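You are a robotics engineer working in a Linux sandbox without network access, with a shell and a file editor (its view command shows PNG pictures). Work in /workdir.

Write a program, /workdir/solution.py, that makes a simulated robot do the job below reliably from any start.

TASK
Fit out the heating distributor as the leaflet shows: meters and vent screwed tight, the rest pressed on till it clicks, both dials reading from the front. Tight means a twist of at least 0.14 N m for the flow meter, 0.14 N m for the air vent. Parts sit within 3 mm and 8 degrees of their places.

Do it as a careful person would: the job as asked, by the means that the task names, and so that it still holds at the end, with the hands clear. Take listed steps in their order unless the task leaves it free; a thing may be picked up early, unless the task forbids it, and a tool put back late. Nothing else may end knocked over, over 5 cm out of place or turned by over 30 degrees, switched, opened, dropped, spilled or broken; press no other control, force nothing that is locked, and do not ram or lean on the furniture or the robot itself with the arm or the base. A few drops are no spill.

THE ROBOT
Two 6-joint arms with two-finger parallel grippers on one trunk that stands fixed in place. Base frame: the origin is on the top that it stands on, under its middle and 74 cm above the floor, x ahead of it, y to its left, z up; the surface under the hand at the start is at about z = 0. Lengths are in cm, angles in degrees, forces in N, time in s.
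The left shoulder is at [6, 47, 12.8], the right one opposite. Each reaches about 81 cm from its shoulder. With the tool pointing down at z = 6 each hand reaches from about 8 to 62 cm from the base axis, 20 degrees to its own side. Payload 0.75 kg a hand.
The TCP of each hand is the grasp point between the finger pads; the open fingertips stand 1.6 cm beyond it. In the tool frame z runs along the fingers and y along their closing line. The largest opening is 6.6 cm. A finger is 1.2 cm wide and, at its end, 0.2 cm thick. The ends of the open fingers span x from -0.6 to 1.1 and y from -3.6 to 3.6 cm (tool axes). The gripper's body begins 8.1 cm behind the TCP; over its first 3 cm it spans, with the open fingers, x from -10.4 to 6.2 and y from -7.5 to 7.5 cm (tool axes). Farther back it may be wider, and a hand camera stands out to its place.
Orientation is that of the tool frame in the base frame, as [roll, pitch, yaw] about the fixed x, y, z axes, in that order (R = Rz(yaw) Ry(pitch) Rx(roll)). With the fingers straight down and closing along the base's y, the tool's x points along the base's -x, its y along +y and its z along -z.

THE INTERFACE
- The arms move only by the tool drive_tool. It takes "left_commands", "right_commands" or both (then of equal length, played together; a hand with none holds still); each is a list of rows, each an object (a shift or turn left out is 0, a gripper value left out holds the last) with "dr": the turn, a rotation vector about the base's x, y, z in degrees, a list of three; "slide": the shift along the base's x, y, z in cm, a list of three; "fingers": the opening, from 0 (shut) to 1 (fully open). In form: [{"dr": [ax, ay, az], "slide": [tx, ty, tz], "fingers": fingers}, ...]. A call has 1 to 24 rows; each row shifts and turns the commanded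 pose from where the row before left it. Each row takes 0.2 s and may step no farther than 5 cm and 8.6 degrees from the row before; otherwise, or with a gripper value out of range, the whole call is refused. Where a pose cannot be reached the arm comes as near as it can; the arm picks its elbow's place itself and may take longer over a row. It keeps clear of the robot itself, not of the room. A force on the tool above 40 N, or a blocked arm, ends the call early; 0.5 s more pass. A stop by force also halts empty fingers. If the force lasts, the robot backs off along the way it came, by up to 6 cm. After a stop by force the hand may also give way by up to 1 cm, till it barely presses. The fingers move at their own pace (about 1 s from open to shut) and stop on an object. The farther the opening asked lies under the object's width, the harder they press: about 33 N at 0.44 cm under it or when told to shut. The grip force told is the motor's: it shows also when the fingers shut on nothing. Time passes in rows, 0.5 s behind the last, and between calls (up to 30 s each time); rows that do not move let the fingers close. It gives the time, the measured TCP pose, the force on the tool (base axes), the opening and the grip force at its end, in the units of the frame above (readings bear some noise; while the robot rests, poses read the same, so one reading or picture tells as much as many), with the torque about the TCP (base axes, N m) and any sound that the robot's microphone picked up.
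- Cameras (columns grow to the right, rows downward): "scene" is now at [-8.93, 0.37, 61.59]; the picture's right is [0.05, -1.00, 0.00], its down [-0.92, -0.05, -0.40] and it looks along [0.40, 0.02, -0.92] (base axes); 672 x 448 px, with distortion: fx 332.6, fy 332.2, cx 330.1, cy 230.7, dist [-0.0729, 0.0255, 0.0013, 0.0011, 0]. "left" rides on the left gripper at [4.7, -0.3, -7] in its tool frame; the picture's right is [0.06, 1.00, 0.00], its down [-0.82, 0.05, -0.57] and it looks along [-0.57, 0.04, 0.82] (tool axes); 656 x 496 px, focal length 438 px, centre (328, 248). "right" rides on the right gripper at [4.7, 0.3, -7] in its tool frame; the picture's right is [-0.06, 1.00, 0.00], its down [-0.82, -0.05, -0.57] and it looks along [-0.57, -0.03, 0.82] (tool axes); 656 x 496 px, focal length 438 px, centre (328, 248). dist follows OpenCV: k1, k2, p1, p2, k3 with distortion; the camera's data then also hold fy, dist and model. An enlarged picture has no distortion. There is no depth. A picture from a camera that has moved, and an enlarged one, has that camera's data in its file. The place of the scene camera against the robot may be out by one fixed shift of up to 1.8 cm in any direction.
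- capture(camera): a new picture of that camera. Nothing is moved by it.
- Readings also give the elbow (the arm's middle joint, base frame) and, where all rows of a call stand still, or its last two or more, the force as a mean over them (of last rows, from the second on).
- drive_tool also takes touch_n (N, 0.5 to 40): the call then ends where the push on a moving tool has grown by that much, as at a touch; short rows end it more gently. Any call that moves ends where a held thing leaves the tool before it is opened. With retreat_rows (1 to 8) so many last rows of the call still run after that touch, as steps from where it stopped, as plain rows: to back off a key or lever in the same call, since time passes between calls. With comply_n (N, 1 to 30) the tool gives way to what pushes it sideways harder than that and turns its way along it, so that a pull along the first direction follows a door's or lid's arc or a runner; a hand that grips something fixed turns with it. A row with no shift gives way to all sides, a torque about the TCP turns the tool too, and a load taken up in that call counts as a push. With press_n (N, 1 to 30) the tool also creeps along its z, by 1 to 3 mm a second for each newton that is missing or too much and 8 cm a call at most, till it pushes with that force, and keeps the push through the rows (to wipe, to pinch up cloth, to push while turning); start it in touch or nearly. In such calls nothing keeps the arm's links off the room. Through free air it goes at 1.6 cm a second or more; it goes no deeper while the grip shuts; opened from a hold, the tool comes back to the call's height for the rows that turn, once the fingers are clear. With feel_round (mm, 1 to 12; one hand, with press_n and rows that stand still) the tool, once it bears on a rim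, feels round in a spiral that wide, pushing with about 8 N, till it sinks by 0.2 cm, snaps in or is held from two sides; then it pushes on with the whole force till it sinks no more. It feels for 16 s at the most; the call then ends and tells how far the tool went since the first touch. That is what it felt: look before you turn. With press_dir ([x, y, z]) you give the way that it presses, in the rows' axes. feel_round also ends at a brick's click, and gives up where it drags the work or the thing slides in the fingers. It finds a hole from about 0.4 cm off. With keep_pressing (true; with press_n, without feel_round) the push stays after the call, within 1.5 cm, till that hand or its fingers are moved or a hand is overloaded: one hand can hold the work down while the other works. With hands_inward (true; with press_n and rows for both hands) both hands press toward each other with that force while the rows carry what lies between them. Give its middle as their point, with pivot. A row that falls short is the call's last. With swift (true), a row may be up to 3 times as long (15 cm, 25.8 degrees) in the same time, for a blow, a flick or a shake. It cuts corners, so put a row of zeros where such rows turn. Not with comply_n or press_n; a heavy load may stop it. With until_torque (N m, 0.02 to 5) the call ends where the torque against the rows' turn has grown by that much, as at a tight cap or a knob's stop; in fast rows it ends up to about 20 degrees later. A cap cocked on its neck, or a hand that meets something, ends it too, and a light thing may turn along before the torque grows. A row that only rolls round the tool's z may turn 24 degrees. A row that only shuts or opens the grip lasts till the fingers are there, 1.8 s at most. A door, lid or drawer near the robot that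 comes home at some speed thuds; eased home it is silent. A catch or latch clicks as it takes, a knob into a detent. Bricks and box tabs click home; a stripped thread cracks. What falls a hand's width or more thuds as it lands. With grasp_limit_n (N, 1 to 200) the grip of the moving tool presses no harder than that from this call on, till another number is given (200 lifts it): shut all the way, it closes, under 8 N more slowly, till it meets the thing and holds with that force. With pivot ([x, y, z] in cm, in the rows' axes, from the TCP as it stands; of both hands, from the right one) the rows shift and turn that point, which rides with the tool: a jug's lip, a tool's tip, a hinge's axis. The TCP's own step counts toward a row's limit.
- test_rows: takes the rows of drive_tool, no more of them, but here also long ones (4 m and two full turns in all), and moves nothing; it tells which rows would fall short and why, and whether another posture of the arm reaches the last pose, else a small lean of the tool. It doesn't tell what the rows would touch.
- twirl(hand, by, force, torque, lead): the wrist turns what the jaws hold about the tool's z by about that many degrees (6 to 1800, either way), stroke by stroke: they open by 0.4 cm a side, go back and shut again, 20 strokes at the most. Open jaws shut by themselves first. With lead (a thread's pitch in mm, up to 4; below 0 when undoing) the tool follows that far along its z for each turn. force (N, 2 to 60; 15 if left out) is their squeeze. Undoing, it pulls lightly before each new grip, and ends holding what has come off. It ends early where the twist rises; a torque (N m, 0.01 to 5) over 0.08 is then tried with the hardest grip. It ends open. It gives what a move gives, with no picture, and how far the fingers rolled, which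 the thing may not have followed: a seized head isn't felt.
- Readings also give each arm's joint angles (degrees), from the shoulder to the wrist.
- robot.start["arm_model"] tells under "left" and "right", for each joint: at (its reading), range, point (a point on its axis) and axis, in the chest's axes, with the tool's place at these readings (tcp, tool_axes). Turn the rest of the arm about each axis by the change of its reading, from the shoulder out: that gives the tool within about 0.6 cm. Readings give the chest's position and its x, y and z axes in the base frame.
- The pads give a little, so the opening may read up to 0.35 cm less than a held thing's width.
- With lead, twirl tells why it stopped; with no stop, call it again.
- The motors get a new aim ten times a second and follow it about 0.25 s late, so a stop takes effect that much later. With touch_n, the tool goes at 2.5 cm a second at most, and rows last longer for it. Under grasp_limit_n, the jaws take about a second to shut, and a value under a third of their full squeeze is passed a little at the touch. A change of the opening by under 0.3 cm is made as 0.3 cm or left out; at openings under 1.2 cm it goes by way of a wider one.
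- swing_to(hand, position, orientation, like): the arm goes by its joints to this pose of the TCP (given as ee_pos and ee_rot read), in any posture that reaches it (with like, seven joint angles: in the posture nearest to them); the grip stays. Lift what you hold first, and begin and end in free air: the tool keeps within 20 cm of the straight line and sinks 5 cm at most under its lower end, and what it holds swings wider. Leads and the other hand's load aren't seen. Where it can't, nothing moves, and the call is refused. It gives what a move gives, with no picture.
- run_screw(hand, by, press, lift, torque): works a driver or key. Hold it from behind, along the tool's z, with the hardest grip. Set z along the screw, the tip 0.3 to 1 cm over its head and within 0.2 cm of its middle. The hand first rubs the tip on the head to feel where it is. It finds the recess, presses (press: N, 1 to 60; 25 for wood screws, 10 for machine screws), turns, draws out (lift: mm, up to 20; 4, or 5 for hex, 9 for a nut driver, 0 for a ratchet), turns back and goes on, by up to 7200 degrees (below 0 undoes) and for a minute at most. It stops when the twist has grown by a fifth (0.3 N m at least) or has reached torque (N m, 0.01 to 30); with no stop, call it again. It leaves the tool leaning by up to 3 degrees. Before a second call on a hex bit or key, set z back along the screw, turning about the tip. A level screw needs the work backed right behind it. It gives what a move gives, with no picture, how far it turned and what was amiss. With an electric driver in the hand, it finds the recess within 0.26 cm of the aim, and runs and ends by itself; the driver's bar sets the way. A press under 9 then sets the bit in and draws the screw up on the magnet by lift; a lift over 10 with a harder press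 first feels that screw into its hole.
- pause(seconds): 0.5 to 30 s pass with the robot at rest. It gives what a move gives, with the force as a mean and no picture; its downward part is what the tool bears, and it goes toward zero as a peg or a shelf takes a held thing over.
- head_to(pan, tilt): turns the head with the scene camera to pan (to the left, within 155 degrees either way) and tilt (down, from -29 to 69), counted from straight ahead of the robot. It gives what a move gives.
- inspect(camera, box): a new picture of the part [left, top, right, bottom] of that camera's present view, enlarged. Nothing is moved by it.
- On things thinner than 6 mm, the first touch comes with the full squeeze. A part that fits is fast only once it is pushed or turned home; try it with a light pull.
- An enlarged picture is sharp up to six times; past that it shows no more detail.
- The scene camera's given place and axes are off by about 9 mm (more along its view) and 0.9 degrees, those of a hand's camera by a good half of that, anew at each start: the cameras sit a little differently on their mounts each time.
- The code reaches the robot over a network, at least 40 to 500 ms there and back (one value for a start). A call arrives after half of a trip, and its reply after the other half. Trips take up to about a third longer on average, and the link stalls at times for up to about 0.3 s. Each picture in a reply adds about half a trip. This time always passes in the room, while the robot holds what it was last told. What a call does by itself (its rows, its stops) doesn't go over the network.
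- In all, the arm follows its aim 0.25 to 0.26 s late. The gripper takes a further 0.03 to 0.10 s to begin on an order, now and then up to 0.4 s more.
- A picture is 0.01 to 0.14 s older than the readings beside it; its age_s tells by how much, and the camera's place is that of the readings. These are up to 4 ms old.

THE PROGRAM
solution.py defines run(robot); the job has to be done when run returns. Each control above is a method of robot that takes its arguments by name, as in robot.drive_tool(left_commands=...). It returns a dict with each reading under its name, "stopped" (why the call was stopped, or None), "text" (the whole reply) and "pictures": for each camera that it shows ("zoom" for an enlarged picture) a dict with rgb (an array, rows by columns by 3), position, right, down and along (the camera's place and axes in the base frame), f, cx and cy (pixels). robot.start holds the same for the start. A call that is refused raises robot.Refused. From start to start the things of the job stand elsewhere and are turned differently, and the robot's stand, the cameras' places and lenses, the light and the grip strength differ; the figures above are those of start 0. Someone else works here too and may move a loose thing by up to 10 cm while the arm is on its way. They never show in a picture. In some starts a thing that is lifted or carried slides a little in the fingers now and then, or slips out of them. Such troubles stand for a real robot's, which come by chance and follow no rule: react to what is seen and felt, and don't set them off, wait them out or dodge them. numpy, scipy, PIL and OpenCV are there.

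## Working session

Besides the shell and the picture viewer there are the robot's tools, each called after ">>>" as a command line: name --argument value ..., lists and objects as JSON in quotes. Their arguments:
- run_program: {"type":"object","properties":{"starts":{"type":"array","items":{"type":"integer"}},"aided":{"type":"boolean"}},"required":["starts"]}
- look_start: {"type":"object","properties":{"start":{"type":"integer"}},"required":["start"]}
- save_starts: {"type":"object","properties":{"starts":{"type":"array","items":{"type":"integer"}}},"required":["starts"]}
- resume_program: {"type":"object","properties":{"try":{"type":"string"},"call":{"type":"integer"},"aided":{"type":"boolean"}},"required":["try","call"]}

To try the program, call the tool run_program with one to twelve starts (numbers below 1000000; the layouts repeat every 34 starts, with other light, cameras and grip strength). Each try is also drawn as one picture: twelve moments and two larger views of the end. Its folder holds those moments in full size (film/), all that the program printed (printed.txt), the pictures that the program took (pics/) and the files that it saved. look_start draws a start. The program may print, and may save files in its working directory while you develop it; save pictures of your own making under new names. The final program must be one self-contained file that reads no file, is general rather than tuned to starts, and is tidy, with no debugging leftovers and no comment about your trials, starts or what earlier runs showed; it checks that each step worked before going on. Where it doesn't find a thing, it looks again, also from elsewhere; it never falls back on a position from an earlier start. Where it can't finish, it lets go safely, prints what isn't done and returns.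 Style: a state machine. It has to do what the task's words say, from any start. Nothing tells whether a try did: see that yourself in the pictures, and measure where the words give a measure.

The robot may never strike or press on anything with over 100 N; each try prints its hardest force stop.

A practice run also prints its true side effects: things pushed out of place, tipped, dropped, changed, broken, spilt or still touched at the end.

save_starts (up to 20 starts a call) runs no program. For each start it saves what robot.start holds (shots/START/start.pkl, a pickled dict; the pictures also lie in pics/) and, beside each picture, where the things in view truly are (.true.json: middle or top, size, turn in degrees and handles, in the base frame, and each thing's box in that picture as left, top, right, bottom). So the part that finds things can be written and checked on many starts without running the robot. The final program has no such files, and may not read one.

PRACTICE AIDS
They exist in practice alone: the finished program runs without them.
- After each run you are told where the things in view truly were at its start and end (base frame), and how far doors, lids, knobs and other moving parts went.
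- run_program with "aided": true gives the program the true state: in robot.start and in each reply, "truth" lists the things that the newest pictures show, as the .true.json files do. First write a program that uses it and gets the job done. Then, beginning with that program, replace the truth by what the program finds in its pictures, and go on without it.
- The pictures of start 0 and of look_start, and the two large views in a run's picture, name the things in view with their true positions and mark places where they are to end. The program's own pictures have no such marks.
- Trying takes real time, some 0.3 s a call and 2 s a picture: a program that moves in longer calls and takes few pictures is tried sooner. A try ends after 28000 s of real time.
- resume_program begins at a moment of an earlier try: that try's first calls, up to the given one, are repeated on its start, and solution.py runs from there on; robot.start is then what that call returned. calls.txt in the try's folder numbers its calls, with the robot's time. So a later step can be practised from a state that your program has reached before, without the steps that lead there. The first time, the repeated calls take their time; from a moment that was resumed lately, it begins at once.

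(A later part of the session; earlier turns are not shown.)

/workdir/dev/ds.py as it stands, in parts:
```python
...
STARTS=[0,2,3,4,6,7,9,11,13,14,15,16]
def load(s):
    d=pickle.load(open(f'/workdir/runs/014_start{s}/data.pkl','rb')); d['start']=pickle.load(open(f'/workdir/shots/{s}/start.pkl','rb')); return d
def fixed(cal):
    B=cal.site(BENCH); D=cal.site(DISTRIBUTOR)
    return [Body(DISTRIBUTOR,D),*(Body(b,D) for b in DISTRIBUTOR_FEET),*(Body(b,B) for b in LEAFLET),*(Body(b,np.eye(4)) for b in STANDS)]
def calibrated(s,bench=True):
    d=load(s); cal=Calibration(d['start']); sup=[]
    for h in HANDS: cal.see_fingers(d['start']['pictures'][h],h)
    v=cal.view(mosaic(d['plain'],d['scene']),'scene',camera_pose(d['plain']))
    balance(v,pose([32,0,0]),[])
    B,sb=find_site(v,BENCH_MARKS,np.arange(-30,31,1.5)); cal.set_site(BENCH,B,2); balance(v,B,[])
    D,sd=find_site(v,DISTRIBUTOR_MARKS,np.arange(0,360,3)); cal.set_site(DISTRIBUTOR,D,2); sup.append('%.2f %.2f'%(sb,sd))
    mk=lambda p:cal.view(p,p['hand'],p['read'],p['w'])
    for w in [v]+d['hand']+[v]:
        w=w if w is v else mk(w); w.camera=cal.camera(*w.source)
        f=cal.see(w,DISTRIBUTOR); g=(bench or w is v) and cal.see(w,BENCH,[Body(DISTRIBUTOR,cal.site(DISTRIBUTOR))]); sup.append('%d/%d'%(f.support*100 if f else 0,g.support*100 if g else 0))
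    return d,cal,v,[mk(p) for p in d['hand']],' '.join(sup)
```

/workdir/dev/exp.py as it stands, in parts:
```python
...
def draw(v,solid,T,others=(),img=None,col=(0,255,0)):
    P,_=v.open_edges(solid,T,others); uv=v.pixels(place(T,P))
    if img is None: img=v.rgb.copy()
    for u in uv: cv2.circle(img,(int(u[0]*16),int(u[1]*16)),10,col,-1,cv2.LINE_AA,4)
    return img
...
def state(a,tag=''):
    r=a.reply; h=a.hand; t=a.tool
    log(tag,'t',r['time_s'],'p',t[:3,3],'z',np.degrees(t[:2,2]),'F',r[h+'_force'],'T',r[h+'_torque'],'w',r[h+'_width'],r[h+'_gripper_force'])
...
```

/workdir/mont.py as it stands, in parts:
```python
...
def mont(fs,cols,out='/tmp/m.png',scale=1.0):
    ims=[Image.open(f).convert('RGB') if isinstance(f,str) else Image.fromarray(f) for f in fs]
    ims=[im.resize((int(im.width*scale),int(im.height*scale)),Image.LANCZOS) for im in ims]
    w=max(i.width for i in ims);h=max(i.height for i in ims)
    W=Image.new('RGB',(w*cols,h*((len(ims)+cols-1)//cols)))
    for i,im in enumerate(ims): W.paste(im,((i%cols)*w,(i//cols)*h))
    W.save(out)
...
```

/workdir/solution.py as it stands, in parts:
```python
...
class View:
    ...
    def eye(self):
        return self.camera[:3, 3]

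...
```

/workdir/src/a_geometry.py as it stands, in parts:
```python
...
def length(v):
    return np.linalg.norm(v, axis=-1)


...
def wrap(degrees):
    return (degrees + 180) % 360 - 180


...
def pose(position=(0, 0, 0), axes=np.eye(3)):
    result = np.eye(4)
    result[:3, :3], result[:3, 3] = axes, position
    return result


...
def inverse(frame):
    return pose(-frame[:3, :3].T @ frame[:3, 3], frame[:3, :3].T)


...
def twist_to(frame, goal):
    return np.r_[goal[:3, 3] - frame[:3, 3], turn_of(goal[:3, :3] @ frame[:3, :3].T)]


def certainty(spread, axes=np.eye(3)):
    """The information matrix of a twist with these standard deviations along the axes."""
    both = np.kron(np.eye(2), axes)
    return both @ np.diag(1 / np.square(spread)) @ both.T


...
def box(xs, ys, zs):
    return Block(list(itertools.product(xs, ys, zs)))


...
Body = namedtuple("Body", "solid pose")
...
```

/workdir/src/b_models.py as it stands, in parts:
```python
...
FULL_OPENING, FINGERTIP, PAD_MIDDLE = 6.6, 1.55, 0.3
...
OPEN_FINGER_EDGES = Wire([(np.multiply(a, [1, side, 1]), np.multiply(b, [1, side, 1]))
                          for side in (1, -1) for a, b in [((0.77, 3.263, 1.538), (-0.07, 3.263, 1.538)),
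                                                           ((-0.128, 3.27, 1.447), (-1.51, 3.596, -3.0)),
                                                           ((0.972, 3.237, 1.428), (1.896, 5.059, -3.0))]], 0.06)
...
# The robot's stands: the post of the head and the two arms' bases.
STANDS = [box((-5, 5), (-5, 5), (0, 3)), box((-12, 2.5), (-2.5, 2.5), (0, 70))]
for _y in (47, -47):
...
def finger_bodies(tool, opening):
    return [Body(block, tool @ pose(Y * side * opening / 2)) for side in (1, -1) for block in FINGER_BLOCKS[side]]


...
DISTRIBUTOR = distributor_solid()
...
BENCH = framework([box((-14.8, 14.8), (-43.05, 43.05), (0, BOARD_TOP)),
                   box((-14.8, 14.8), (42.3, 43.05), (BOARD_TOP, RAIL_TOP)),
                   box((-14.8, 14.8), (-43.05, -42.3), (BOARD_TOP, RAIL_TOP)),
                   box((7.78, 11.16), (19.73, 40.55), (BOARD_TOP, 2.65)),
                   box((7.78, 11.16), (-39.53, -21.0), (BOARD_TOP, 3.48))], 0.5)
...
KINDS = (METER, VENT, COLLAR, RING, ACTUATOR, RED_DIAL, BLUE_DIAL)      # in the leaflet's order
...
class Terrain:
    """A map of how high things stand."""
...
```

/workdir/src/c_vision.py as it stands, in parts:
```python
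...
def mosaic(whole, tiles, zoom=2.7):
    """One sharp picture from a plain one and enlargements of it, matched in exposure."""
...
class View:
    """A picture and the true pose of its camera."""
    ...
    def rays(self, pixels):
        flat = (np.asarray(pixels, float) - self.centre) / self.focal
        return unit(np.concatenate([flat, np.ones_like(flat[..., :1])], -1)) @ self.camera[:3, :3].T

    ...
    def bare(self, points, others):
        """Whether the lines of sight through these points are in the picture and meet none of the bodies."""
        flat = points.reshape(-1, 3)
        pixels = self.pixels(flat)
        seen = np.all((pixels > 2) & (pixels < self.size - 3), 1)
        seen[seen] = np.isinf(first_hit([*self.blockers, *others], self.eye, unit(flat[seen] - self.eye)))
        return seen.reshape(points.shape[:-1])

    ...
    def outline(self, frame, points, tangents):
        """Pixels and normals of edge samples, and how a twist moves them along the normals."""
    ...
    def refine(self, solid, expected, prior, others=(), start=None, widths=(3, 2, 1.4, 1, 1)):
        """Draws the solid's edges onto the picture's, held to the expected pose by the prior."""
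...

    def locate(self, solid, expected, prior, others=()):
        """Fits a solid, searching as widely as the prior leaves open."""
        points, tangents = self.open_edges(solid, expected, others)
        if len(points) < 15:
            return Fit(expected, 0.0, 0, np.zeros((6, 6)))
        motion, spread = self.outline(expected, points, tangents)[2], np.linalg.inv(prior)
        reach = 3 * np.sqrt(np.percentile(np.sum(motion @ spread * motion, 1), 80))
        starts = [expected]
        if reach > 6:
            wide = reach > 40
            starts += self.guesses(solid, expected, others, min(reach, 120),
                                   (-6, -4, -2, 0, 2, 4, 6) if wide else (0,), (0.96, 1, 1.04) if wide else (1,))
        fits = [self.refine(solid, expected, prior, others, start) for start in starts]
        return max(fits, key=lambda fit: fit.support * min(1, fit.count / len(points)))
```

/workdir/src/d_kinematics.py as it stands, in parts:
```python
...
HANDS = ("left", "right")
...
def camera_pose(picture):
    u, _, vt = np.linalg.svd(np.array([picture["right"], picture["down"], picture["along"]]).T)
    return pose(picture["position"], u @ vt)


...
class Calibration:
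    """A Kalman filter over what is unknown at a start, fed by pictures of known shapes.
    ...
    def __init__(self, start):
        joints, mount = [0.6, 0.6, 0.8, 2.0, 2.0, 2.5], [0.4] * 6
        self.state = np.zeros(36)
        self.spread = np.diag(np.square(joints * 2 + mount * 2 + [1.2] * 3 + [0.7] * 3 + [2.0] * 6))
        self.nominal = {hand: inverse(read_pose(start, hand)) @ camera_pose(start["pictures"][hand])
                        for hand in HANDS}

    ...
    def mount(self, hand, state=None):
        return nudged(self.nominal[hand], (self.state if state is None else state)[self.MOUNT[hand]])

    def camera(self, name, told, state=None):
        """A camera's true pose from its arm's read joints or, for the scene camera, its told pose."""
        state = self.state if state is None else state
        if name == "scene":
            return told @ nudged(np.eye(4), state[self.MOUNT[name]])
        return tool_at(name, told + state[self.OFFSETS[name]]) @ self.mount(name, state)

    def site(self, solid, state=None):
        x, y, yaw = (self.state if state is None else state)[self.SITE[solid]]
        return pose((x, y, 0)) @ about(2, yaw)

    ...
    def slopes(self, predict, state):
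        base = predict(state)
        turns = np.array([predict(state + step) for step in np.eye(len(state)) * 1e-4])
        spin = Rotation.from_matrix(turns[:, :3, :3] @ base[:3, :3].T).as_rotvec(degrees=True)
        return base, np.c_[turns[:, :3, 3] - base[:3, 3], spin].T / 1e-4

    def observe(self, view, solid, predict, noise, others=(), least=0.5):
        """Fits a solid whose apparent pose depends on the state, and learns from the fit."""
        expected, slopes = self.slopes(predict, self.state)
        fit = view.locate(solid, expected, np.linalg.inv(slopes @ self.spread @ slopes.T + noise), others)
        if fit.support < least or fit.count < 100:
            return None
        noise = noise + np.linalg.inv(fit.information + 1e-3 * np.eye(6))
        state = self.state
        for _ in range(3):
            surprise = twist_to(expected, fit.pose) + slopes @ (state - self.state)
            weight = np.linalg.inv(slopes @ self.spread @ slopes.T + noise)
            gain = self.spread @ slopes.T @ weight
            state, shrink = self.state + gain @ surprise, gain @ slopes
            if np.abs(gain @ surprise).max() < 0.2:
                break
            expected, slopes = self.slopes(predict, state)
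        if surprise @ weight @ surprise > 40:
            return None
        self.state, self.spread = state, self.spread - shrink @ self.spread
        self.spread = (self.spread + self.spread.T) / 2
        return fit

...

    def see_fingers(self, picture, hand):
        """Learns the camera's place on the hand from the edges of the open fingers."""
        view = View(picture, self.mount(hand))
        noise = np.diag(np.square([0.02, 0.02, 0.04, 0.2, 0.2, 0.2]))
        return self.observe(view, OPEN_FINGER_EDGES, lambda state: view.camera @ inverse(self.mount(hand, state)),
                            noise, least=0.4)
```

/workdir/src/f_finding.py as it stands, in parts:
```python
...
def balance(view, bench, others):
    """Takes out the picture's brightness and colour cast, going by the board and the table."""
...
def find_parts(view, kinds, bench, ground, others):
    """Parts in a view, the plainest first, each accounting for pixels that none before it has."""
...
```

```bash
cd /workdir && export OMP_NUM_THREADS=1 && cat > /tmp/a.py <<'E'
import sys; sys.path.insert(0,'/workdir/dev')
from ds import *
ims=[]
orig=View.locate
def loc(self,solid,expected,prior,others=()):
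    f=orig(self,solid,expected,prior,others)
    if solid is DISTRIBUTOR:
        tw=twist_to(expected,f.pose); print('  ',self.source[0],round(f.support,2),f.count,tw,round(tw@prior@tw,1),np.sqrt(np.diag(np.linalg.inv(prior))))
        if self.source[0]=='left' and len(ims)%3<3 and N[0]<3: N[0]+=1; ims.append(draw(self,solid,expected,img=draw(self,solid,f.pose),col=(255,0,255)))
    if solid is OPEN_FINGER_EDGES: print('fingers',round(f.support,2),f.count,twist_to(expected,f.pose))
    return f
View.locate=loc
for s in (9,15):
    N=[0]; d,cal,v,hv,sup=calibrated(s); print(cal.state)
mont(ims,3,scale=0.8)
E
python3 /tmp/a.py
```

```text
fingers 0.75 312 [-0.38  0.5  -0.1  -0.27  0.02 -2.02]
fingers 0.94 300 [ 0.45  0.17 -0.08 -0.49  0.57 -0.24]
   scene 0.81 1953 [-0.65 -0.43 -0.03  0.4   0.25 -0.1 ] 0.6 [2.46 2.51 1.3  0.7  0.7  4.06]
   left 0.71 1436 [-1.52 -1.11 -0.8  -0.32  1.67 -1.39] 2.5 [1.92 1.9  0.96 2.2  2.09 2.65]
   left 0.78 1150 [-0.21  0.43 -0.01  0.36  0.41 -0.14] 50.2 [0.08 0.09 0.08 0.24 0.29 0.12]
   left 0.74 1291 [-0.25 -0.53  0.23  0.01  0.12 -0.28] 105.7 [0.13 0.08 0.08 0.26 0.3  0.16]
   left 0.8 873 [-0.32  0.32  0.03  0.01  0.16 -0.17] 13.9 [0.1  0.14 0.08 0.14 0.18 0.14]
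   left 0.0 0 [0. 0. 0. 0. 0. 0.] 0.0 [0.2  0.07 0.12 0.14 0.12 0.09]
   left 0.29 64 [ 0.16  0.07  0.03  0.06 -0.01  0.02] 2.0 [0.12 0.07 0.11 0.14 0.13 0.09]
   left 0.0 0 [0. 0. 0. 0. 0. 0.] 0.0 [0.13 0.05 0.11 0.13 0.12 0.12]
   right 0.75 1292 [-1.61 -0.42 -0.16  0.55  1.69 -0.58] 6.6 [1.7  1.65 0.96 2.19 2.12 2.58]
   right 0.7 1556 [ 0.11 -0.02 -0.08 -0.02 -0.36  0.01] 3.2 [0.08 0.08 0.07 0.24 0.26 0.11]
   right 0.74 1341 [-0.05  0.17  0.1   0.11  0.1   0.28] 21.1 [0.06 0.06 0.06 0.19 0.18 0.14]
   right 0.75 448 [-0.01 -0.02 -0.04 -0.03 -0.03 -0.05] 1.2 [0.05 0.07 0.05 0.1  0.11 0.09]
   right 0.61 87 [ 0.11  0.07  0.04 -0.    0.07 -0.03] 4.1 [0.07 0.05 0.07 0.1  0.1  0.08]
   right 0.76 778 [ 0.17 -0.05  0.1  -0.01  0.03 -0.04] 10.6 [0.07 0.04 0.07 0.1  0.1  0.08]
   right 0.7 267 [-0.18  0.07  0.04  0.02 -0.06  0.15] 17.9 [0.05 0.03 0.06 0.09 0.09 0.08]
   scene 0.81 1950 [-0.02  0.    0.02  0.01  0.1  -0.  ] 0.4 [0.05 0.04 0.06 0.16 0.18 0.13]
[ -1.23  -0.76   0.05   2.23  -0.32  -2.52   0.5    0.21  -0.49  -1.36  -0.01   0.64   0.36  -0.38   0.03   0.11   0.24   1.39  -0.41  -0.09   0.15   0.61  -0.56   0.21
   0.75   0.76  -0.54   0.02   0.27  -0.31  31.69  -4.35 -89.98  32.82  -4.96  -0.09]
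fingers 0.56 298 [-0.04 -0.32 -0.45  0.   -0.03  0.61]
fingers 0.95 295 [ 0.18  0.27 -0.45 -0.1   0.23 -0.05]
   scene 0.81 1951 [-0.67 -0.57 -0.29  0.06  0.76 -1.4 ] 1.4 [2.46 2.5  1.29 0.7  0.7  4.06]
   left 0.79 1487 [-1.06  0.22  0.54  1.72 -0.27 -2.1 ] 6.2 [1.92 1.9  0.95 2.2  2.09 2.65]
   left 0.29 992 [ 0.07  0.05 -0.01  0.11 -0.25  0.05] 1.4 [0.08 0.08 0.07 0.25 0.28 0.12]
   left 0.7 1113 [ 0.45  0.62 -0.35  0.53 -0.58  0.37] 125.4 [0.12 0.08 0.07 0.26 0.28 0.17]
   left 0.76 544 [ 0.26 -0.43  0.    0.07 -0.1   0.1 ] 10.2 [0.1  0.14 0.08 0.13 0.16 0.14]
   left 0.0 0 [0. 0. 0. 0. 0. 0.] 0.0 [0.18 0.07 0.11 0.14 0.12 0.1 ]
   left 0.42 357 [-0.16 -0.13  0.09 -0.17  0.02 -0.01] 3.9 [0.11 0.07 0.11 0.13 0.12 0.1 ]
   left 0.0 0 [0. 0. 0. 0. 0. 0.] 0.0 [0.12 0.05 0.1  0.13 0.12 0.12]
   right 0.78 1597 [-0.08  1.61  0.59  1.9  -3.35  0.85] 22.6 [1.7  1.65 0.95 2.19 2.12 2.59]
   right 0.73 1631 [ 0.04  0.02 -0.04 -0.04 -0.31 -0.02] 2.4 [0.07 0.08 0.07 0.23 0.25 0.1 ]
   right 0.76 1232 [-0.04  0.12  0.07  0.02 -0.01  0.04] 7.1 [0.06 0.06 0.05 0.19 0.17 0.13]
   right 0.76 632 [-0.06 -0.03  0.02  0.01  0.07 -0.01] 2.5 [0.05 0.07 0.05 0.1  0.1  0.09]
   right 0.72 199 [ 0.01  0.04  0.03  0.01  0.04 -0.02] 1.1 [0.06 0.05 0.07 0.1  0.09 0.08]
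   right 0.78 903 [ 0.    0.    0.01 -0.03 -0.    0.03] 0.6 [0.05 0.04 0.07 0.1  0.09 0.08]
   right 0.72 178 [-0.03  0.01 -0.01 -0.01 -0.01  0.02] 0.4 [0.05 0.03 0.06 0.09 0.09 0.08]
   scene 0.81 1951 [-0.04  0.   -0.01  0.02  0.09  0.04] 1.3 [0.05 0.04 0.06 0.16 0.18 0.12]
[ -0.08   0.86   0.34  -0.9   -2.6    0.39  -1.76  -0.02  -0.13   1.62   3.62   0.56   0.02   0.33   0.48   0.24   0.12  -0.35  -0.17  -0.27   0.46   0.    -0.21   0.02
  -0.48   1.02  -0.52   0.67   1.41   2.15  31.2   -4.63 -91.08  32.21  -5.42  -1.07]
```

View /tmp/m.png

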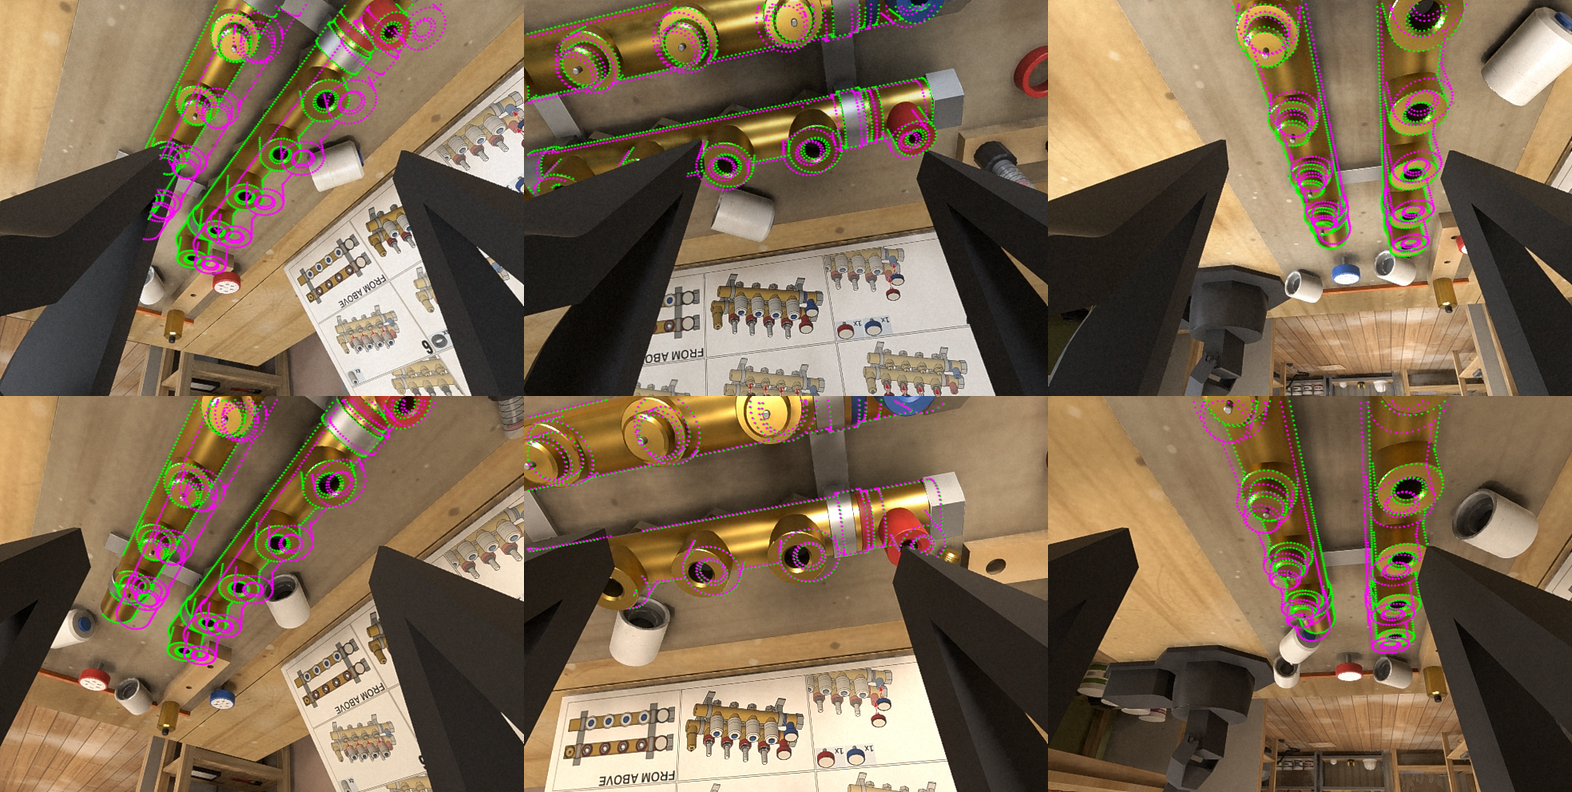

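```bash
cd /workdir && export OMP_NUM_THREADS=1 && cat > /tmp/a.py <<'E'
import sys; sys.path.insert(0,'/workdir/dev')
from ds import *
for s in STARTS:
    d=load(s)
    for h in HANDS:
        out=[]
        for p in [d['start']['pictures'][h]]+[p for p in d['hand'] if p['hand']==h]:
            cal=Calibration(d['start']); f=cal.see_fingers(p,h); out.append(np.r_[f.support if f else 0,cal.state[cal.MOUNT[h]]])
        out=np.array(out); good=out[out[:,0]>0.85]
        print(s,h,out[:,0],good[:,1:].mean(0),good[:,1:].std(0))
E
python3 /tmp/a.py 2>&1
```

```text
/tmp/a.py:10: RuntimeWarning: Mean of empty slice.
  print(s,h,out[:,0],good[:,1:].mean(0),good[:,1:].std(0))
numpy/_core/_methods.py:136: RuntimeWarning: invalid value encountered in divide
  ret = um.true_divide(
numpy/_core/_methods.py:222: RuntimeWarning: Degrees of freedom <= 0 for slice
  ret = _var(a, axis=axis, dtype=dtype, out=out, ddof=ddof,
numpy/_core/_methods.py:180: RuntimeWarning: invalid value encountered in divide
  arrmean = um.true_divide(arrmean, div, out=arrmean,
numpy/_core/_methods.py:211: RuntimeWarning: invalid value encountered in divide
  ret = um.true_divide(
0 left [0.97 0.96 0.93 0.97 0.96 0.97 0.95 0.97] [ 0.17 -0.1  -0.61  0.14  0.06 -0.3 ] [0.   0.01 0.   0.02 0.01 0.02]
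0 right [0.92 0.95 0.96 0.88 0.92 0.94 0.95 0.95] [ 0.31 -0.13  0.5   0.09 -0.04  0.27] [0.   0.01 0.   0.04 0.02 0.04]
2 left [0.95 0.96 0.92 0.96 0.95 0.94 0.96 0.91] [-0.17 -0.01 -0.29 -0.03 -0.11 -0.15] [0.   0.01 0.   0.03 0.02 0.02]
2 right [0.95 0.96 0.98 0.92 0.95 0.95 0.71 0.96] [-0.45 -0.01  0.41 -0.02  0.04  0.24] [0.   0.01 0.   0.02 0.02 0.02]
3 left [0.92 0.96 0.93 0.96 0.93 0.94 0.94 0.89] [-0.6   0.09 -0.05 -0.25 -0.2   0.15] [0.   0.01 0.01 0.03 0.03 0.03]
3 right [0.96 0.97 0.97 0.9  0.95 0.96 0.95 0.97] [-0.52 -0.05  0.22 -0.08  0.27  0.04] [0.   0.01 0.   0.03 0.02 0.02]
4 left [0.95 0.96 0.91 0.94 0.93 0.94 0.88 0.95] [ 0.69 -0.32 -0.37  0.21  0.44 -0.28] [0.   0.01 0.   0.02 0.01 0.03]
4 right [0.94 0.91 0.97 0.9  0.96 0.92 0.95 0.96] [ 0.41  0.01  0.3   0.35  0.28 -0.13] [0.   0.01 0.   0.04 0.03 0.04]
6 left [0.91 0.96 0.95 0.92 0.96 0.97 0.96 0.94] [ 0.46  0.28 -0.13 -0.14  0.23 -0.09] [0.   0.01 0.   0.02 0.02 0.03]
6 right [0.95 0.92 0.97 0.94 0.95 0.91 0.95 0.97] [ 0.23  0.09  0.24 -0.12 -0.04  0.32] [0.   0.   0.   0.02 0.02 0.02]
7 left [0.93 0.94 0.95 0.9  0.94 0.96 0.93 0.96] [ 0.14  0.13  0.75 -0.02 -0.02 -0.21] [0.   0.01 0.   0.03 0.03 0.02]
7 right [0.96 0.95 0.87 0.97 0.95 0.95 0.93 0.97] [ 0.39  0.04 -0.36 -0.17 -0.05  0.08] [0.   0.01 0.01 0.03 0.02 0.02]
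9 left [0.75 0.76 0.7  0.78 0.77 0.79 0.77 0.76] [nan nan nan nan nan nan] [nan nan nan nan nan nan]
9 right [0.94 0.94 0.95 0.89 0.91 0.95 0.93 0.95] [-0.4  -0.11  0.09  0.36 -0.38  0.17] [0.   0.01 0.   0.03 0.02 0.03]
11 left [0.94 0.96 0.93 0.97 0.92 0.95 0.95 0.94] [-0.44 -0.57  0.21  0.15 -0.08  0.3 ] [0.   0.01 0.   0.03 0.02 0.03]
11 right [0.93 0.94 0.95 0.9  0.91 0.95 0.95 0.96] [-0.3  -0.31  0.36  0.18 -0.32 -0.03] [0.   0.01 0.   0.04 0.03 0.03]
13 left [0.9  0.94 0.91 0.92 0.92 0.94 0.9  0.94] [ 0.39  0.08  0.33 -0.15  0.23 -0.08] [0.01 0.01 0.01 0.04 0.04 0.05]
13 right [0.97 0.96 0.97 0.94 0.97 0.95 0.92 0.97] [ 0.12  0.29 -0.24  0.07 -0.19 -0.17] [0.   0.01 0.   0.03 0.02 0.03]
14 left [0.97 0.97 0.94 0.93 0.94 0.92 0.94 0.77] [-0.11 -0.1   0.72 -0.03  0.1   0.  ] [0.   0.01 0.   0.02 0.02 0.02]
14 right [0.95 0.94 0.96 0.85 0.93 0.94 0.92 0.95] [-0.04  0.06 -0.72  0.24  0.38  0.  ] [0.01 0.01 0.   0.03 0.05 0.03]
15 left [0.56 0.57 0.54 0.52 0.55 0.52 0.51 0.49] [nan nan nan nan nan nan] [nan nan nan nan nan nan]
15 right [0.95 0.96 0.97 0.91 0.93 0.94 0.94 0.95] [-0.16 -0.25  0.46  0.11 -0.16  0.07] [0.   0.01 0.   0.03 0.01 0.03]
16 left [0.92 0.96 0.93 0.91 0.96 0.93 0.93 0.95] [-0.23  0.72  0.54 -0.26 -0.15 -0.35] [0.01 0.01 0.   0.05 0.03 0.03]
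16 right [0.93 0.97 0.98 0.92 0.95 0.94 0.97 0.96] [-0.09 -0.08 -0.45 -0.07 -0.11  0.25] [0.   0.01 0.01 0.02 0.02 0.02]
```

```bash
cd /workdir && export OMP_NUM_THREADS=1 && cat > /tmp/a.py <<'E'
import sys; sys.path.insert(0,'/workdir/dev')
from ds import *
ims=[]
for s in (9,15):
    d=load(s); h='left'; p=d['hand'][0]; cal=Calibration(d['start']); v=View(p,cal.mount(h)); f=cal.see_fingers(p,h); print(p['f'],p['w'],cal.nominal[h][:3,3])
    best=f
    e,sl=cal.slopes(lambda st:v.camera@inverse(cal.mount(h,st)),np.zeros(36)); prior=np.linalg.inv(sl[:,12:18]@np.eye(6)@sl[:,12:18].T*0.16)
    for k in range(60):
        st=np.zeros(36); st[12:15]=np.random.randn(3)*0.5; g=v.refine(OPEN_FINGER_EDGES,e,prior,(),v.camera@inverse(cal.mount(h,st)),(20,12,7,4,2,1,1))
        if g.support>best.support: best=g
        if k<10: print(round(g.support,2),end=' ')
    print(best.support,twist_to(np.eye(4),best.pose),twist_to(np.eye(4),f.pose))
    ims.append(draw(v,OPEN_FINGER_EDGES,best.pose,img=draw(v,OPEN_FINGER_EDGES,f.pose,col=(255,0,255))))
mont(ims,2)
E
python3 /tmp/a.py 2>&1
```

```text
437.7 6.61 [ 4.79 -0.29 -7.03]
0.3 0.5 0.21 0.48 0.32 0.32 0.74 0.53 0.34 0.74 0.9609804582384309 [-0.63  0.82  0.63 -0.09  0.03 -0.31] [-0.38  0.5  -0.11 -0.18  0.05 -1.97]
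437.7 6.59 [ 4.76 -0.24 -7.01]
0.53 0.54 0.54 0.56 0.25 0.33 0.51 0.52 0.53 0.39 0.5683570357296098 [-0.15 -0.27 -0.28  0.1  -0.05  0.2 ] [-0.15 -0.27 -0.28  0.1  -0.05  0.2 ]
```

View /tmp/m.png

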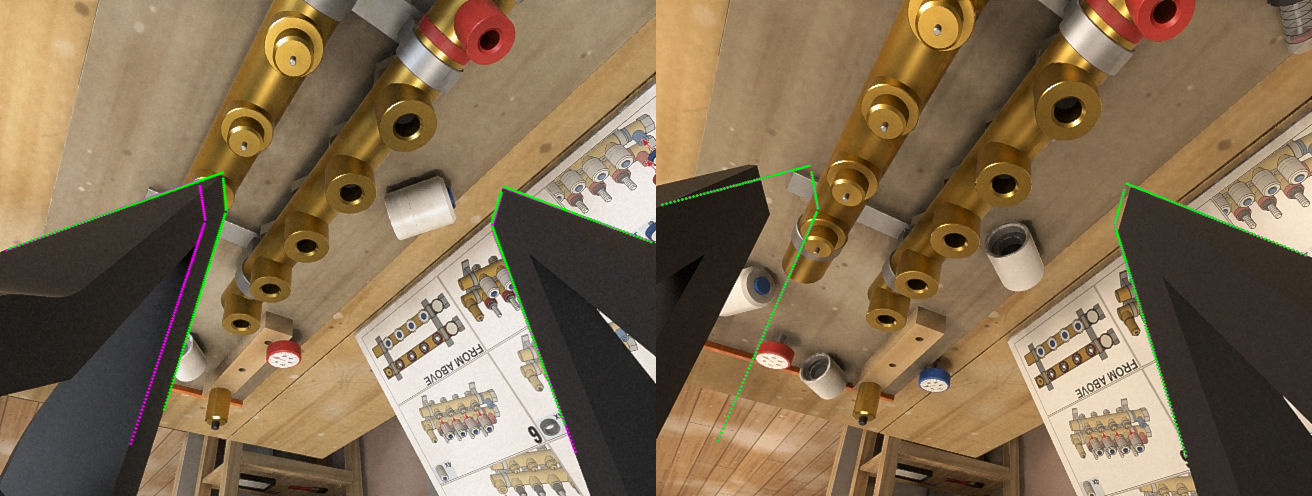

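```bash
cd /workdir && export OMP_NUM_THREADS=1 && python3 - <<'E'
p='src/d_kinematics.py'; s=open(p).read()
s=s[:s.index('    def see_fingers(')]+'''    def see_fingers(self, picture, hand):
        """Learns the camera's place on the hand from the edges of the open fingers."""
        view = View(picture, self.mount(hand))
        soft = cv2.GaussianBlur(view.tone.mean(2), (0, 0), 4)
        edges = np.pad(np.hypot(*np.gradient(soft)), 1)
        shifts = np.array(list(itertools.product(np.arange(-1.8, 1.81, 0.12), repeat=3)))
        pixels = np.clip(view.pixels(OPEN_FINGER_EDGES.points[::9] + shifts[:, None]) + 1.5, 0, view.size + 1)
        best = shifts[np.sqrt(edges[pixels[..., 1].astype(int), pixels[..., 0].astype(int)]).sum(1).argmax()]
        start = view.refine(OPEN_FINGER_EDGES, pose(best), certainty([0.3] * 6), widths=(10, 7, 4, 2)).pose
        return self.observe(view, OPEN_FINGER_EDGES, lambda state: view.camera @ inverse(self.mount(hand, state)),
                            np.diag(np.square([0.02, 0.02, 0.04, 0.2, 0.2, 0.2])), least=0.8, start=start)


'''
s=s.replace("others=(), least=0.5):","others=(), least=0.55, start=None):")
s=s.replace("fit = view.locate(solid, expected, np.linalg.inv(slopes @ self.spread @ slopes.T + noise), others)",
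"prior = np.linalg.inv(4 * (slopes @ self.spread @ slopes.T + noise))\n        fit = view.locate(solid, expected, prior, others, start)")
s=s.replace("[0.6, 0.6, 0.8, 2.0, 2.0, 2.5], [0.4] * 6","[0.7, 0.7, 0.8, 2.2, 2.2, 2.5], [0.5] * 3 + [0.35] * 3")
s=s.replace("if surprise @ weight @ surprise > 40:","if surprise @ weight @ surprise > (200 if fit.support > 0.68 and fit.count > 500 else 40):")
open(p,'w').write(s)
p='src/c_vision.py'; s=open(p).read()
s=s.replace("def locate(self, solid, expected, prior, others=()):","def locate(self, solid, expected, prior, others=(), start=None):")
s=s.replace('''        starts = [expected]
        if reach > 6:''','''        starts = [expected if start is None else start]
        if reach > 6 and start is None:''')
s=s.replace("reach = 3 * np.sqrt(","reach = 2 * np.sqrt(")
open(p,'w').write(s)
p='dev/ds.py'; s=open(p).read()
s=s.replace("for h in HANDS: cal.see_fingers(d['start']['pictures'][h],h)","for h,i in zip(HANDS,(0,7)): f=cal.see_fingers(d['hand'][i],h); sup.append('F%d'%(f.support*100 if f else 0))")
open(p,'w').write(s)
E
cat > /tmp/a.py <<'E'
import sys; sys.path.insert(0,'/workdir/dev')
from ds import *
out={}
for s in STARTS:
    t=time.time(); d,cal,v,hv,sup=calibrated(s); D=[t for t in d['truth'] if t['name']=='heating distributor'][0]; e=cal.state[30:33]-[*D['centre'][:2],D['yaw']]; e[2]=wrap(e[2])
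    print(s,sup,e,cal.state[33:],'%.1fs'%(time.time()-t)); out[s]=(cal.state,cal.spread)
pickle.dump(out,open('/workdir/dev/cals2.pkl','wb'))
E
python3 /tmp/a.py
```

```text
0 F95 F95 0.55 0.91 83/62 79/65 80/0 82/65 83/0 76/66 78/74 75/78 70/56 69/0 71/56 66/59 0/68 64/63 0/58 83/76 [-0.43 -0.28 -0.05] [30.71  5.05 -1.09] 3.2s
2 F96 F95 0.46 0.88 83/73 79/59 78/0 79/56 80/0 0/75 76/74 0/72 79/71 76/66 78/0 80/0 65/66 79/73 74/73 83/73 [-0.25  0.28  0.29] [32.31 -4.84  0.28] 3.2s
3 F95 F96 0.57 0.90 84/73 76/57 77/0 78/0 77/64 0/70 72/62 0/60 78/67 77/60 79/0 81/0 70/66 79/66 73/64 84/73 [-0.12 -0.09 -0.21] [32.42 -6.22 -0.21] 3.1s
4 F96 F91 0.51 0.94 82/58 81/69 78/67 79/59 84/0 0/66 75/71 0/60 75/0 71/0 72/0 74/0 0/64 69/59 0/0 82/72 [-0.08 -0.11 -0.02] [32.45  4.92  0.24] 3.1s
6 F96 F91 0.83 0.94 82/78 75/73 79/0 77/60 77/69 0/67 74/72 0/66 79/56 71/67 81/0 75/0 73/63 76/72 76/69 82/78 [ 0.05 -0.21 -0.46] [32.57 -5.14 -0.3 ] 3.1s
7 F94 F95 0.72 0.96 79/80 79/65 77/0 81/60 81/0 0/71 75/74 0/68 82/69 82/66 81/0 83/0 0/71 78/74 0/69 79/80 [ 0.44 -0.05 -0.02] [33.08 -5.15 -0.29] 3.1s
9 F96 F95 0.51 0.89 80/58 74/62 80/65 77/55 80/0 0/70 0/71 0/69 74/62 69/58 75/0 75/0 0/63 76/64 72/60 80/68 [ 0.2   0.05 -0.01] [32.8  -5.04 -0.08] 3.0s
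11 F95 F94 0.74 0.93 80/73 78/62 78/72 77/62 77/68 0/76 80/77 0/77 71/62 67/61 70/0 72/0 0/58 71/63 66/0 80/73 [-0.57  0.06  0.18] [32.03 -5.06  0.17] 3.1s
13 F94 F95 0.45 0.88 79/72 71/57 72/71 69/0 75/0 0/67 71/70 0/65 80/70 75/67 77/0 74/0 0/66 79/68 72/59 79/72 [ 0.44 -0.03 -0.17] [33.04 -5.12 -0.19] 3.1s
14 F96 F94 0.40 0.89 84/62 81/58 81/0 83/0 82/60 0/71 75/77 0/78 71/62 69/61 71/0 69/0 64/58 70/65 65/63 84/79 [0.35 0.25 0.77] [32.93 -4.86  0.81] 3.1s
15 F0 F95 0.20 0.88 80/71 78/59 76/62 76/0 78/69 0/71 74/75 0/68 77/71 73/64 76/66 76/62 72/67 77/69 72/63 80/70 [-0.39 -0.24 -0.96] [32.12 -5.38 -0.97] 3.2s
16 F96 F96 0.86 0.93 86/76 71/60 73/63 72/0 69/58 0/60 64/65 0/59 77/65 76/66 77/0 76/0 0/62 78/68 0/66 86/76 [ 0.05 -0.34 -0.98] [32.54 -5.46 -0.95] 3.2s
```

```bash
cd /workdir && export OMP_NUM_THREADS=1 && cat > /tmp/a.py <<'E'
import sys; sys.path.insert(0,'/workdir/dev')
from ds import *
ims=[]
orig=View.locate
def loc(self,solid,expected,prior,others=(),start=None):
    f=orig(self,solid,expected,prior,others,start); print(f.support,f.count,twist_to(expected,f.pose),twist_to(expected,start)); ims.append(draw(self,solid,f.pose)); return f
View.locate=loc
d=load(15)
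for i in (0,1,5):
    cal=Calibration(d['start']); print(cal.see_fingers(d['hand'][i],'left') is not None)
mont(ims[:2],2,scale=0.7)
E
python3 /tmp/a.py 2>&1
```

```text
0.5190275819026765 348 [-0.86  0.24  1.33  0.19 -0.05  0.62] [-0.88  0.23  1.35 -0.06  0.01  0.19]
False
0.41908987910560186 350 [-1.47  0.52  1.34  0.14  0.05 -0.2 ] [-1.49  0.54  1.38  0.05 -0.01 -0.05]
False
0.8691265763376805 247 [ 0.44 -0.66 -1.54  0.4   0.41  0.42] [ 0.43 -0.67 -1.54  0.09  0.08  0.13]
True
```

```bash
cd /workdir && export OMP_NUM_THREADS=1 && python3 - <<'E'
p='src/d_kinematics.py'; s=open(p).read()
s=s[:s.index('    def see_fingers(')]+'''    def see_fingers(self, picture, hand):
        """Learns the camera's place on the hand from the edges of the dark, open fingers."""
        view = View(picture, self.mount(hand))
        points, tangents = OPEN_FINGER_EDGES.points[::9], OPEN_FINGER_EDGES.tangents[::9]
        pixels, normals, _ = view.outline(np.eye(4), points, tangents)
        normals *= np.where(view.bare(view.eye + view.rays(pixels + 40 * normals), finger_bodies(np.eye(4), FULL_OPENING)),
                            1, -1)[:, None]
        slopes = np.dstack(np.gradient(cv2.GaussianBlur(view.tone.mean(2), (0, 0), 4), axis=(1, 0)))
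        slopes = np.pad(slopes / (length(slopes)[..., None] + 0.03), ((1, 1), (1, 1), (0, 0)))
        shifts = np.array(list(itertools.product(np.arange(-2.1, 2.11, 0.12), repeat=3)))
        pixels = np.clip(view.pixels(points + shifts[:, None]) + 1.5, 0, view.size + 1).astype(int)
        best = shifts[np.sum(slopes[pixels[..., 1], pixels[..., 0]] * normals, (1, 2)).argmax()]
        start = view.refine(OPEN_FINGER_EDGES, pose(best), certainty([0.3] * 6), widths=(8, 6, 4, 2)).pose
        return self.observe(view, OPEN_FINGER_EDGES, lambda state: view.camera @ inverse(self.mount(hand, state)),
                            np.diag(np.square([0.02, 0.02, 0.04, 0.2, 0.2, 0.2])), least=0.8, start=start)


'''
open(p,'w').write(s)
E
cat > /tmp/a.py <<'E'
import sys; sys.path.insert(0,'/workdir/dev')
from ds import *
for s in STARTS:
    d=load(s); t=time.time(); o=[]
    for p in d['hand']:
        cal=Calibration(d['start']); f=cal.see_fingers(p,p['hand']); o.append(int(f.support*100) if f else 0)
    print(s,o,'%.2f'%((time.time()-t)/14))
o=[]
for s in range(17):
    st=pickle.load(open(f'/workdir/shots/{s}/start.pkl','rb'))
    for h in HANDS:
        cal=Calibration(st); f=cal.see_fingers(st['pictures'][h],h); o.append(int(f.support*100) if f else 0)
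print(o)
E
python3 /tmp/a.py 2>&1
```

```text
0 [95, 93, 96, 95, 97, 95, 96, 95, 96, 88, 92, 94, 95, 95] 0.18
2 [96, 92, 96, 94, 93, 95, 91, 95, 97, 91, 95, 95, 95, 96] 0.16
3 [95, 93, 95, 93, 94, 94, 89, 96, 97, 89, 95, 95, 94, 97] 0.16
4 [96, 91, 94, 93, 94, 88, 95, 91, 96, 90, 96, 92, 94, 96] 0.16
6 [96, 94, 92, 96, 96, 96, 94, 91, 97, 94, 94, 91, 95, 97] 0.16
7 [94, 95, 89, 94, 96, 93, 96, 95, 87, 96, 94, 95, 93, 97] 0.16
9 [96, 91, 95, 94, 94, 94, 92, 95, 96, 90, 92, 95, 94, 95] 0.16
11 [95, 92, 97, 92, 95, 94, 93, 94, 95, 91, 91, 95, 95, 96] 0.16
13 [94, 90, 92, 92, 94, 89, 94, 95, 97, 93, 97, 94, 92, 97] 0.16
14 [96, 93, 93, 94, 92, 94, 92, 94, 96, 86, 93, 94, 92, 95] 0.16
15 [92, 88, 92, 92, 91, 86, 91, 95, 97, 90, 93, 94, 94, 95] 0.16
16 [96, 93, 91, 96, 93, 93, 95, 96, 98, 91, 95, 93, 96, 95] 0.16
[97, 93, 89, 92, 95, 95, 92, 96, 95, 94, 97, 94, 90, 95, 93, 95, 94, 95, 94, 95, 92, 95, 94, 93, 95, 92, 90, 96, 97, 95, 88, 94, 92, 93]
```

```bash
cd /workdir && export OMP_NUM_THREADS=1 && cat >> dev/ds.py <<'E'
def quick(s):
    import os
    f=f'/tmp/cal{s}.pkl'
    if not os.path.exists(f):
        d,cal,v,hv,sup=calibrated(s); pickle.dump((cal.state,cal.spread),open(f,'wb'))
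    d=load(s); cal=Calibration(d['start']); cal.state,cal.spread=pickle.load(open(f,'rb'))
    v=cal.view(mosaic(d['plain'],d['scene']),'scene',camera_pose(d['plain'])); hv=[cal.view(p,p['hand'],p['read'],p['w']) for p in d['hand']]
    for w in [v]+hv: balance(w,cal.site(BENCH),fixed(cal))
    return d,cal,v,hv
def u8(v): v.rgb=np.clip(v.rgb/max(1,v.gain[1]),0,255).astype(np.uint8); return v
COL=dict(zip(KINDS,[(0,255,0),(0,255,255),(255,255,0),(255,0,255),(0,160,0),(0,255,255),(255,128,0)]))
E
cat > dev/t_det.py <<'E'
from ds import *
ims=[]
for s in [int(a) for a in sys.argv[1:]] or STARTS:
    d,cal,v,hv=quick(s); B=cal.site(BENCH); ground=Terrain([Body(b,B) for b in BENCH.blocks]); t=time.time()
    F=find_parts(v,KINDS,B,ground,fixed(cal)); t=time.time()-t
    u8(v); img=v.rgb.copy(); line_=[]
    for f in F:
        draw(v,f.kind.solid,f.pose,img=img,col=COL[f.kind]); u=v.pixels(f.pose[:3,3]).astype(int); cv2.putText(img,'%d/%d'%(f.support*100,f.agreement*100),(u[0]-25,u[1]+42),0,0.55,(0,0,0),2)
    print(s,'%.1fs'%t,[sum(f.kind is k for f in F) for k in KINDS])
    c=v.pixels(np.array([31.,0,1])).astype(int); ims.append(img[max(0,c[1]-250):c[1]+370,max(0,c[0]-720):c[0]+720])
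mont(ims[:6],2,'/tmp/m.png',0.68)
if ims[6:]: mont(ims[6:],2,'/tmp/m1.png',0.68)
E
python3 dev/t_det.py
```

```text
0 0.1s [0, 0, 0, 0, 0, 0, 0]
2 0.1s [0, 0, 0, 0, 0, 0, 0]
3 0.1s [0, 0, 0, 0, 0, 0, 0]
4 0.0s [0, 0, 0, 0, 0, 0, 0]
6 0.1s [0, 0, 0, 0, 0, 0, 0]
7 0.1s [0, 0, 0, 0, 0, 0, 0]
9 0.1s [0, 0, 0, 0, 0, 0, 0]
11 0.1s [0, 0, 0, 0, 0, 0, 0]
13 0.1s [0, 0, 0, 0, 0, 0, 0]
14 0.0s [0, 0, 0, 0, 0, 0, 0]
15 0.1s [0, 0, 0, 0, 0, 0, 0]
16 0.1s [0, 0, 0, 0, 0, 0, 0]
```

View /tmp/m.png

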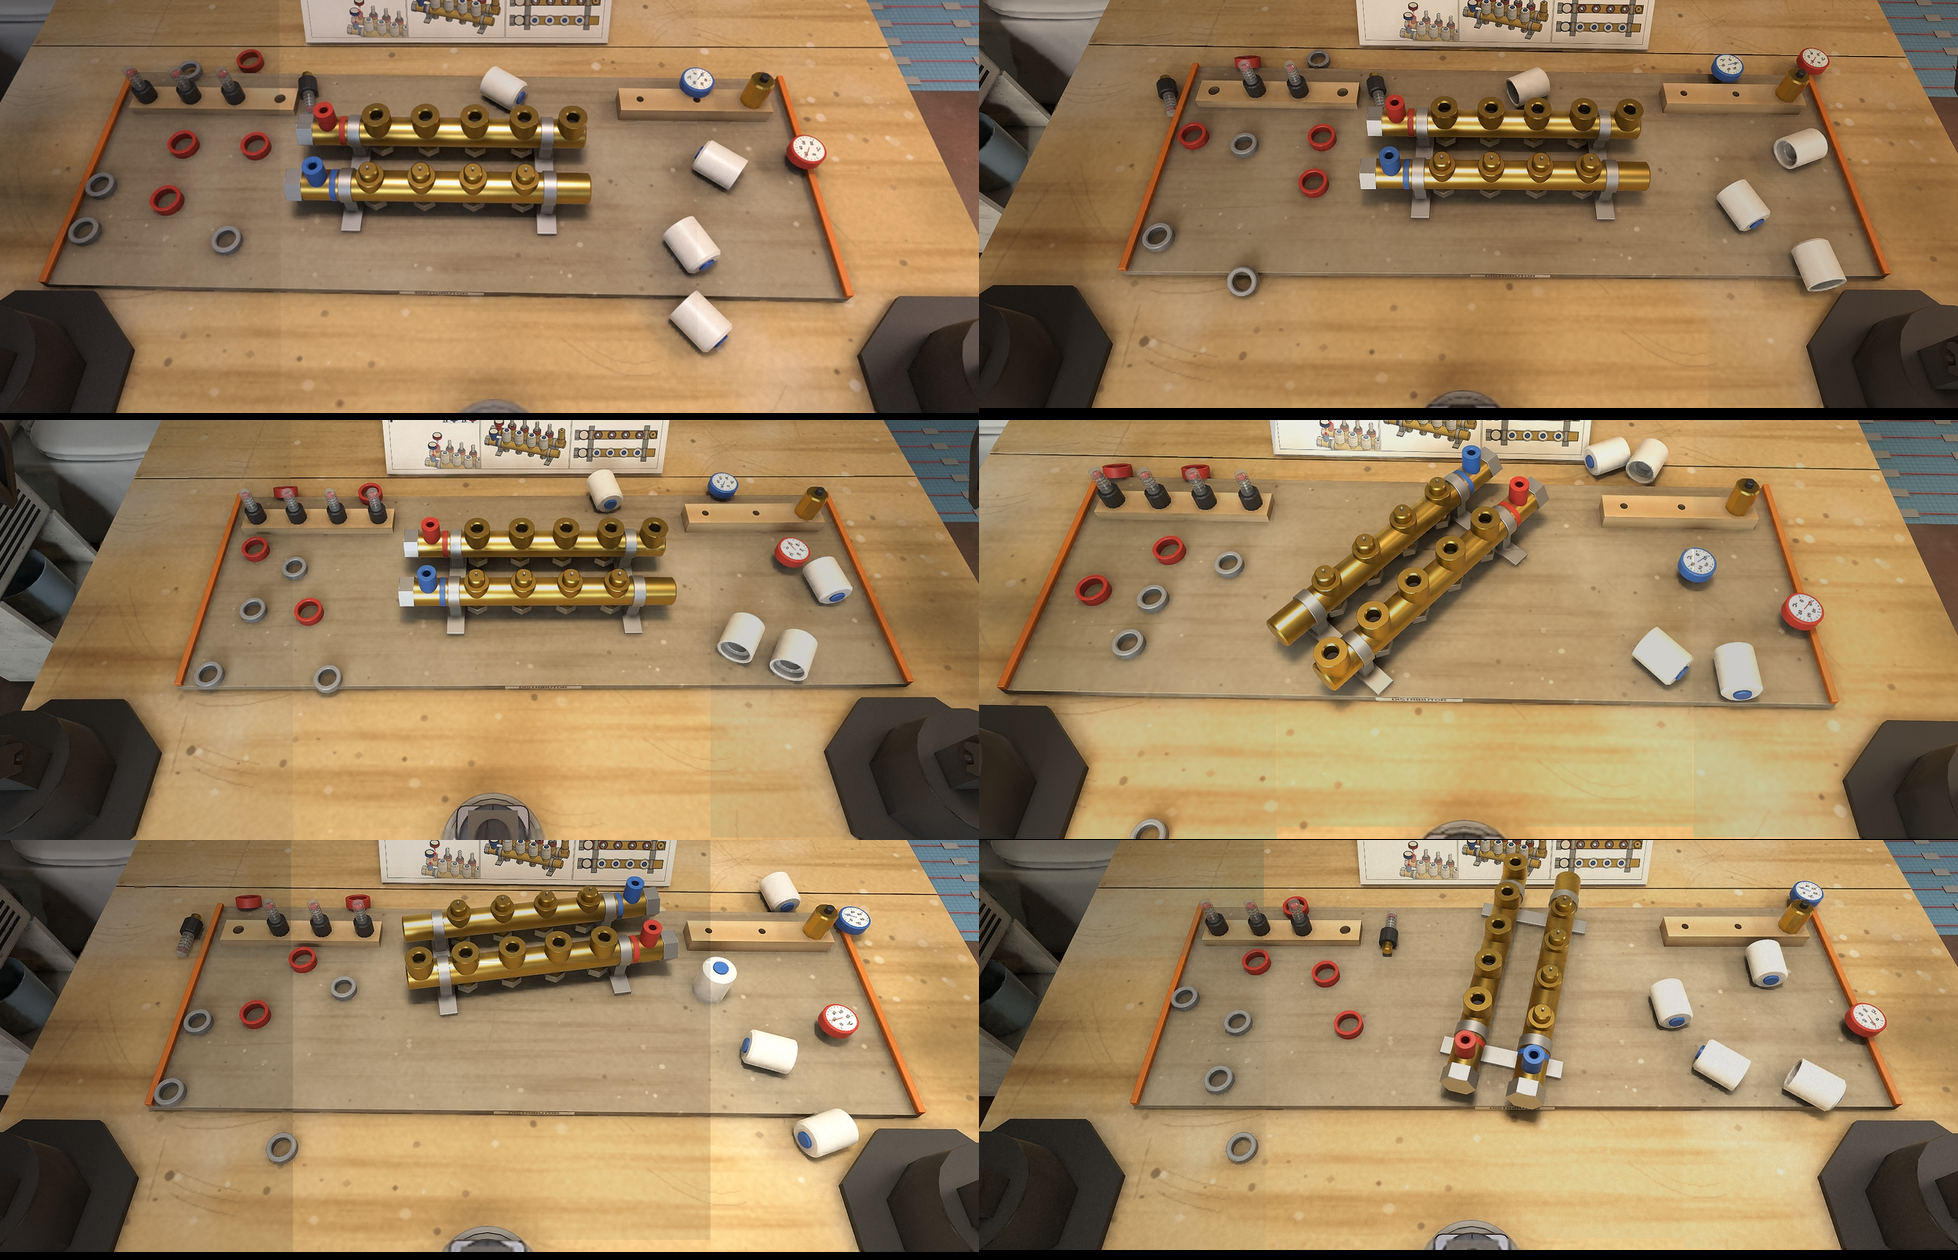

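```bash
cd /workdir && export OMP_NUM_THREADS=1 && python3 - <<'E'
p='src/b_models.py'; s=open(p).read()
s=s.replace('''STANDS = [box((-5, 5), (-5, 5), (0, 3)), box((-12, 2.5), (-2.5, 2.5), (0, 70))]''','''POST = box((-14, 2.5), (-2.5, 2.5), (0, 70))
STANDS = [box((-20, 5.5), (-5.5, 5.5), (0, 3))]''')
open(p,'w').write(s)
E
python3 dev/t_det.py
```

```text
0 1.9s [6, 1, 4, 4, 4, 1, 1]
2 1.6s [4, 1, 4, 3, 4, 0, 1]
3 1.5s [4, 0, 4, 4, 4, 1, 1]
4 1.4s [3, 1, 3, 4, 4, 1, 1]
6 1.5s [5, 1, 4, 4, 3, 1, 0]
7 1.4s [4, 1, 3, 4, 4, 1, 0]
9 1.6s [5, 1, 4, 2, 4, 1, 1]
11 1.6s [4, 0, 4, 3, 4, 0, 1]
13 2.0s [5, 1, 4, 4, 4, 1, 1]
14 2.2s [6, 0, 4, 4, 4, 1, 1]
15 2.5s [4, 0, 3, 1, 4, 1, 1]
16 2.3s [4, 1, 4, 3, 4, 1, 1]
```

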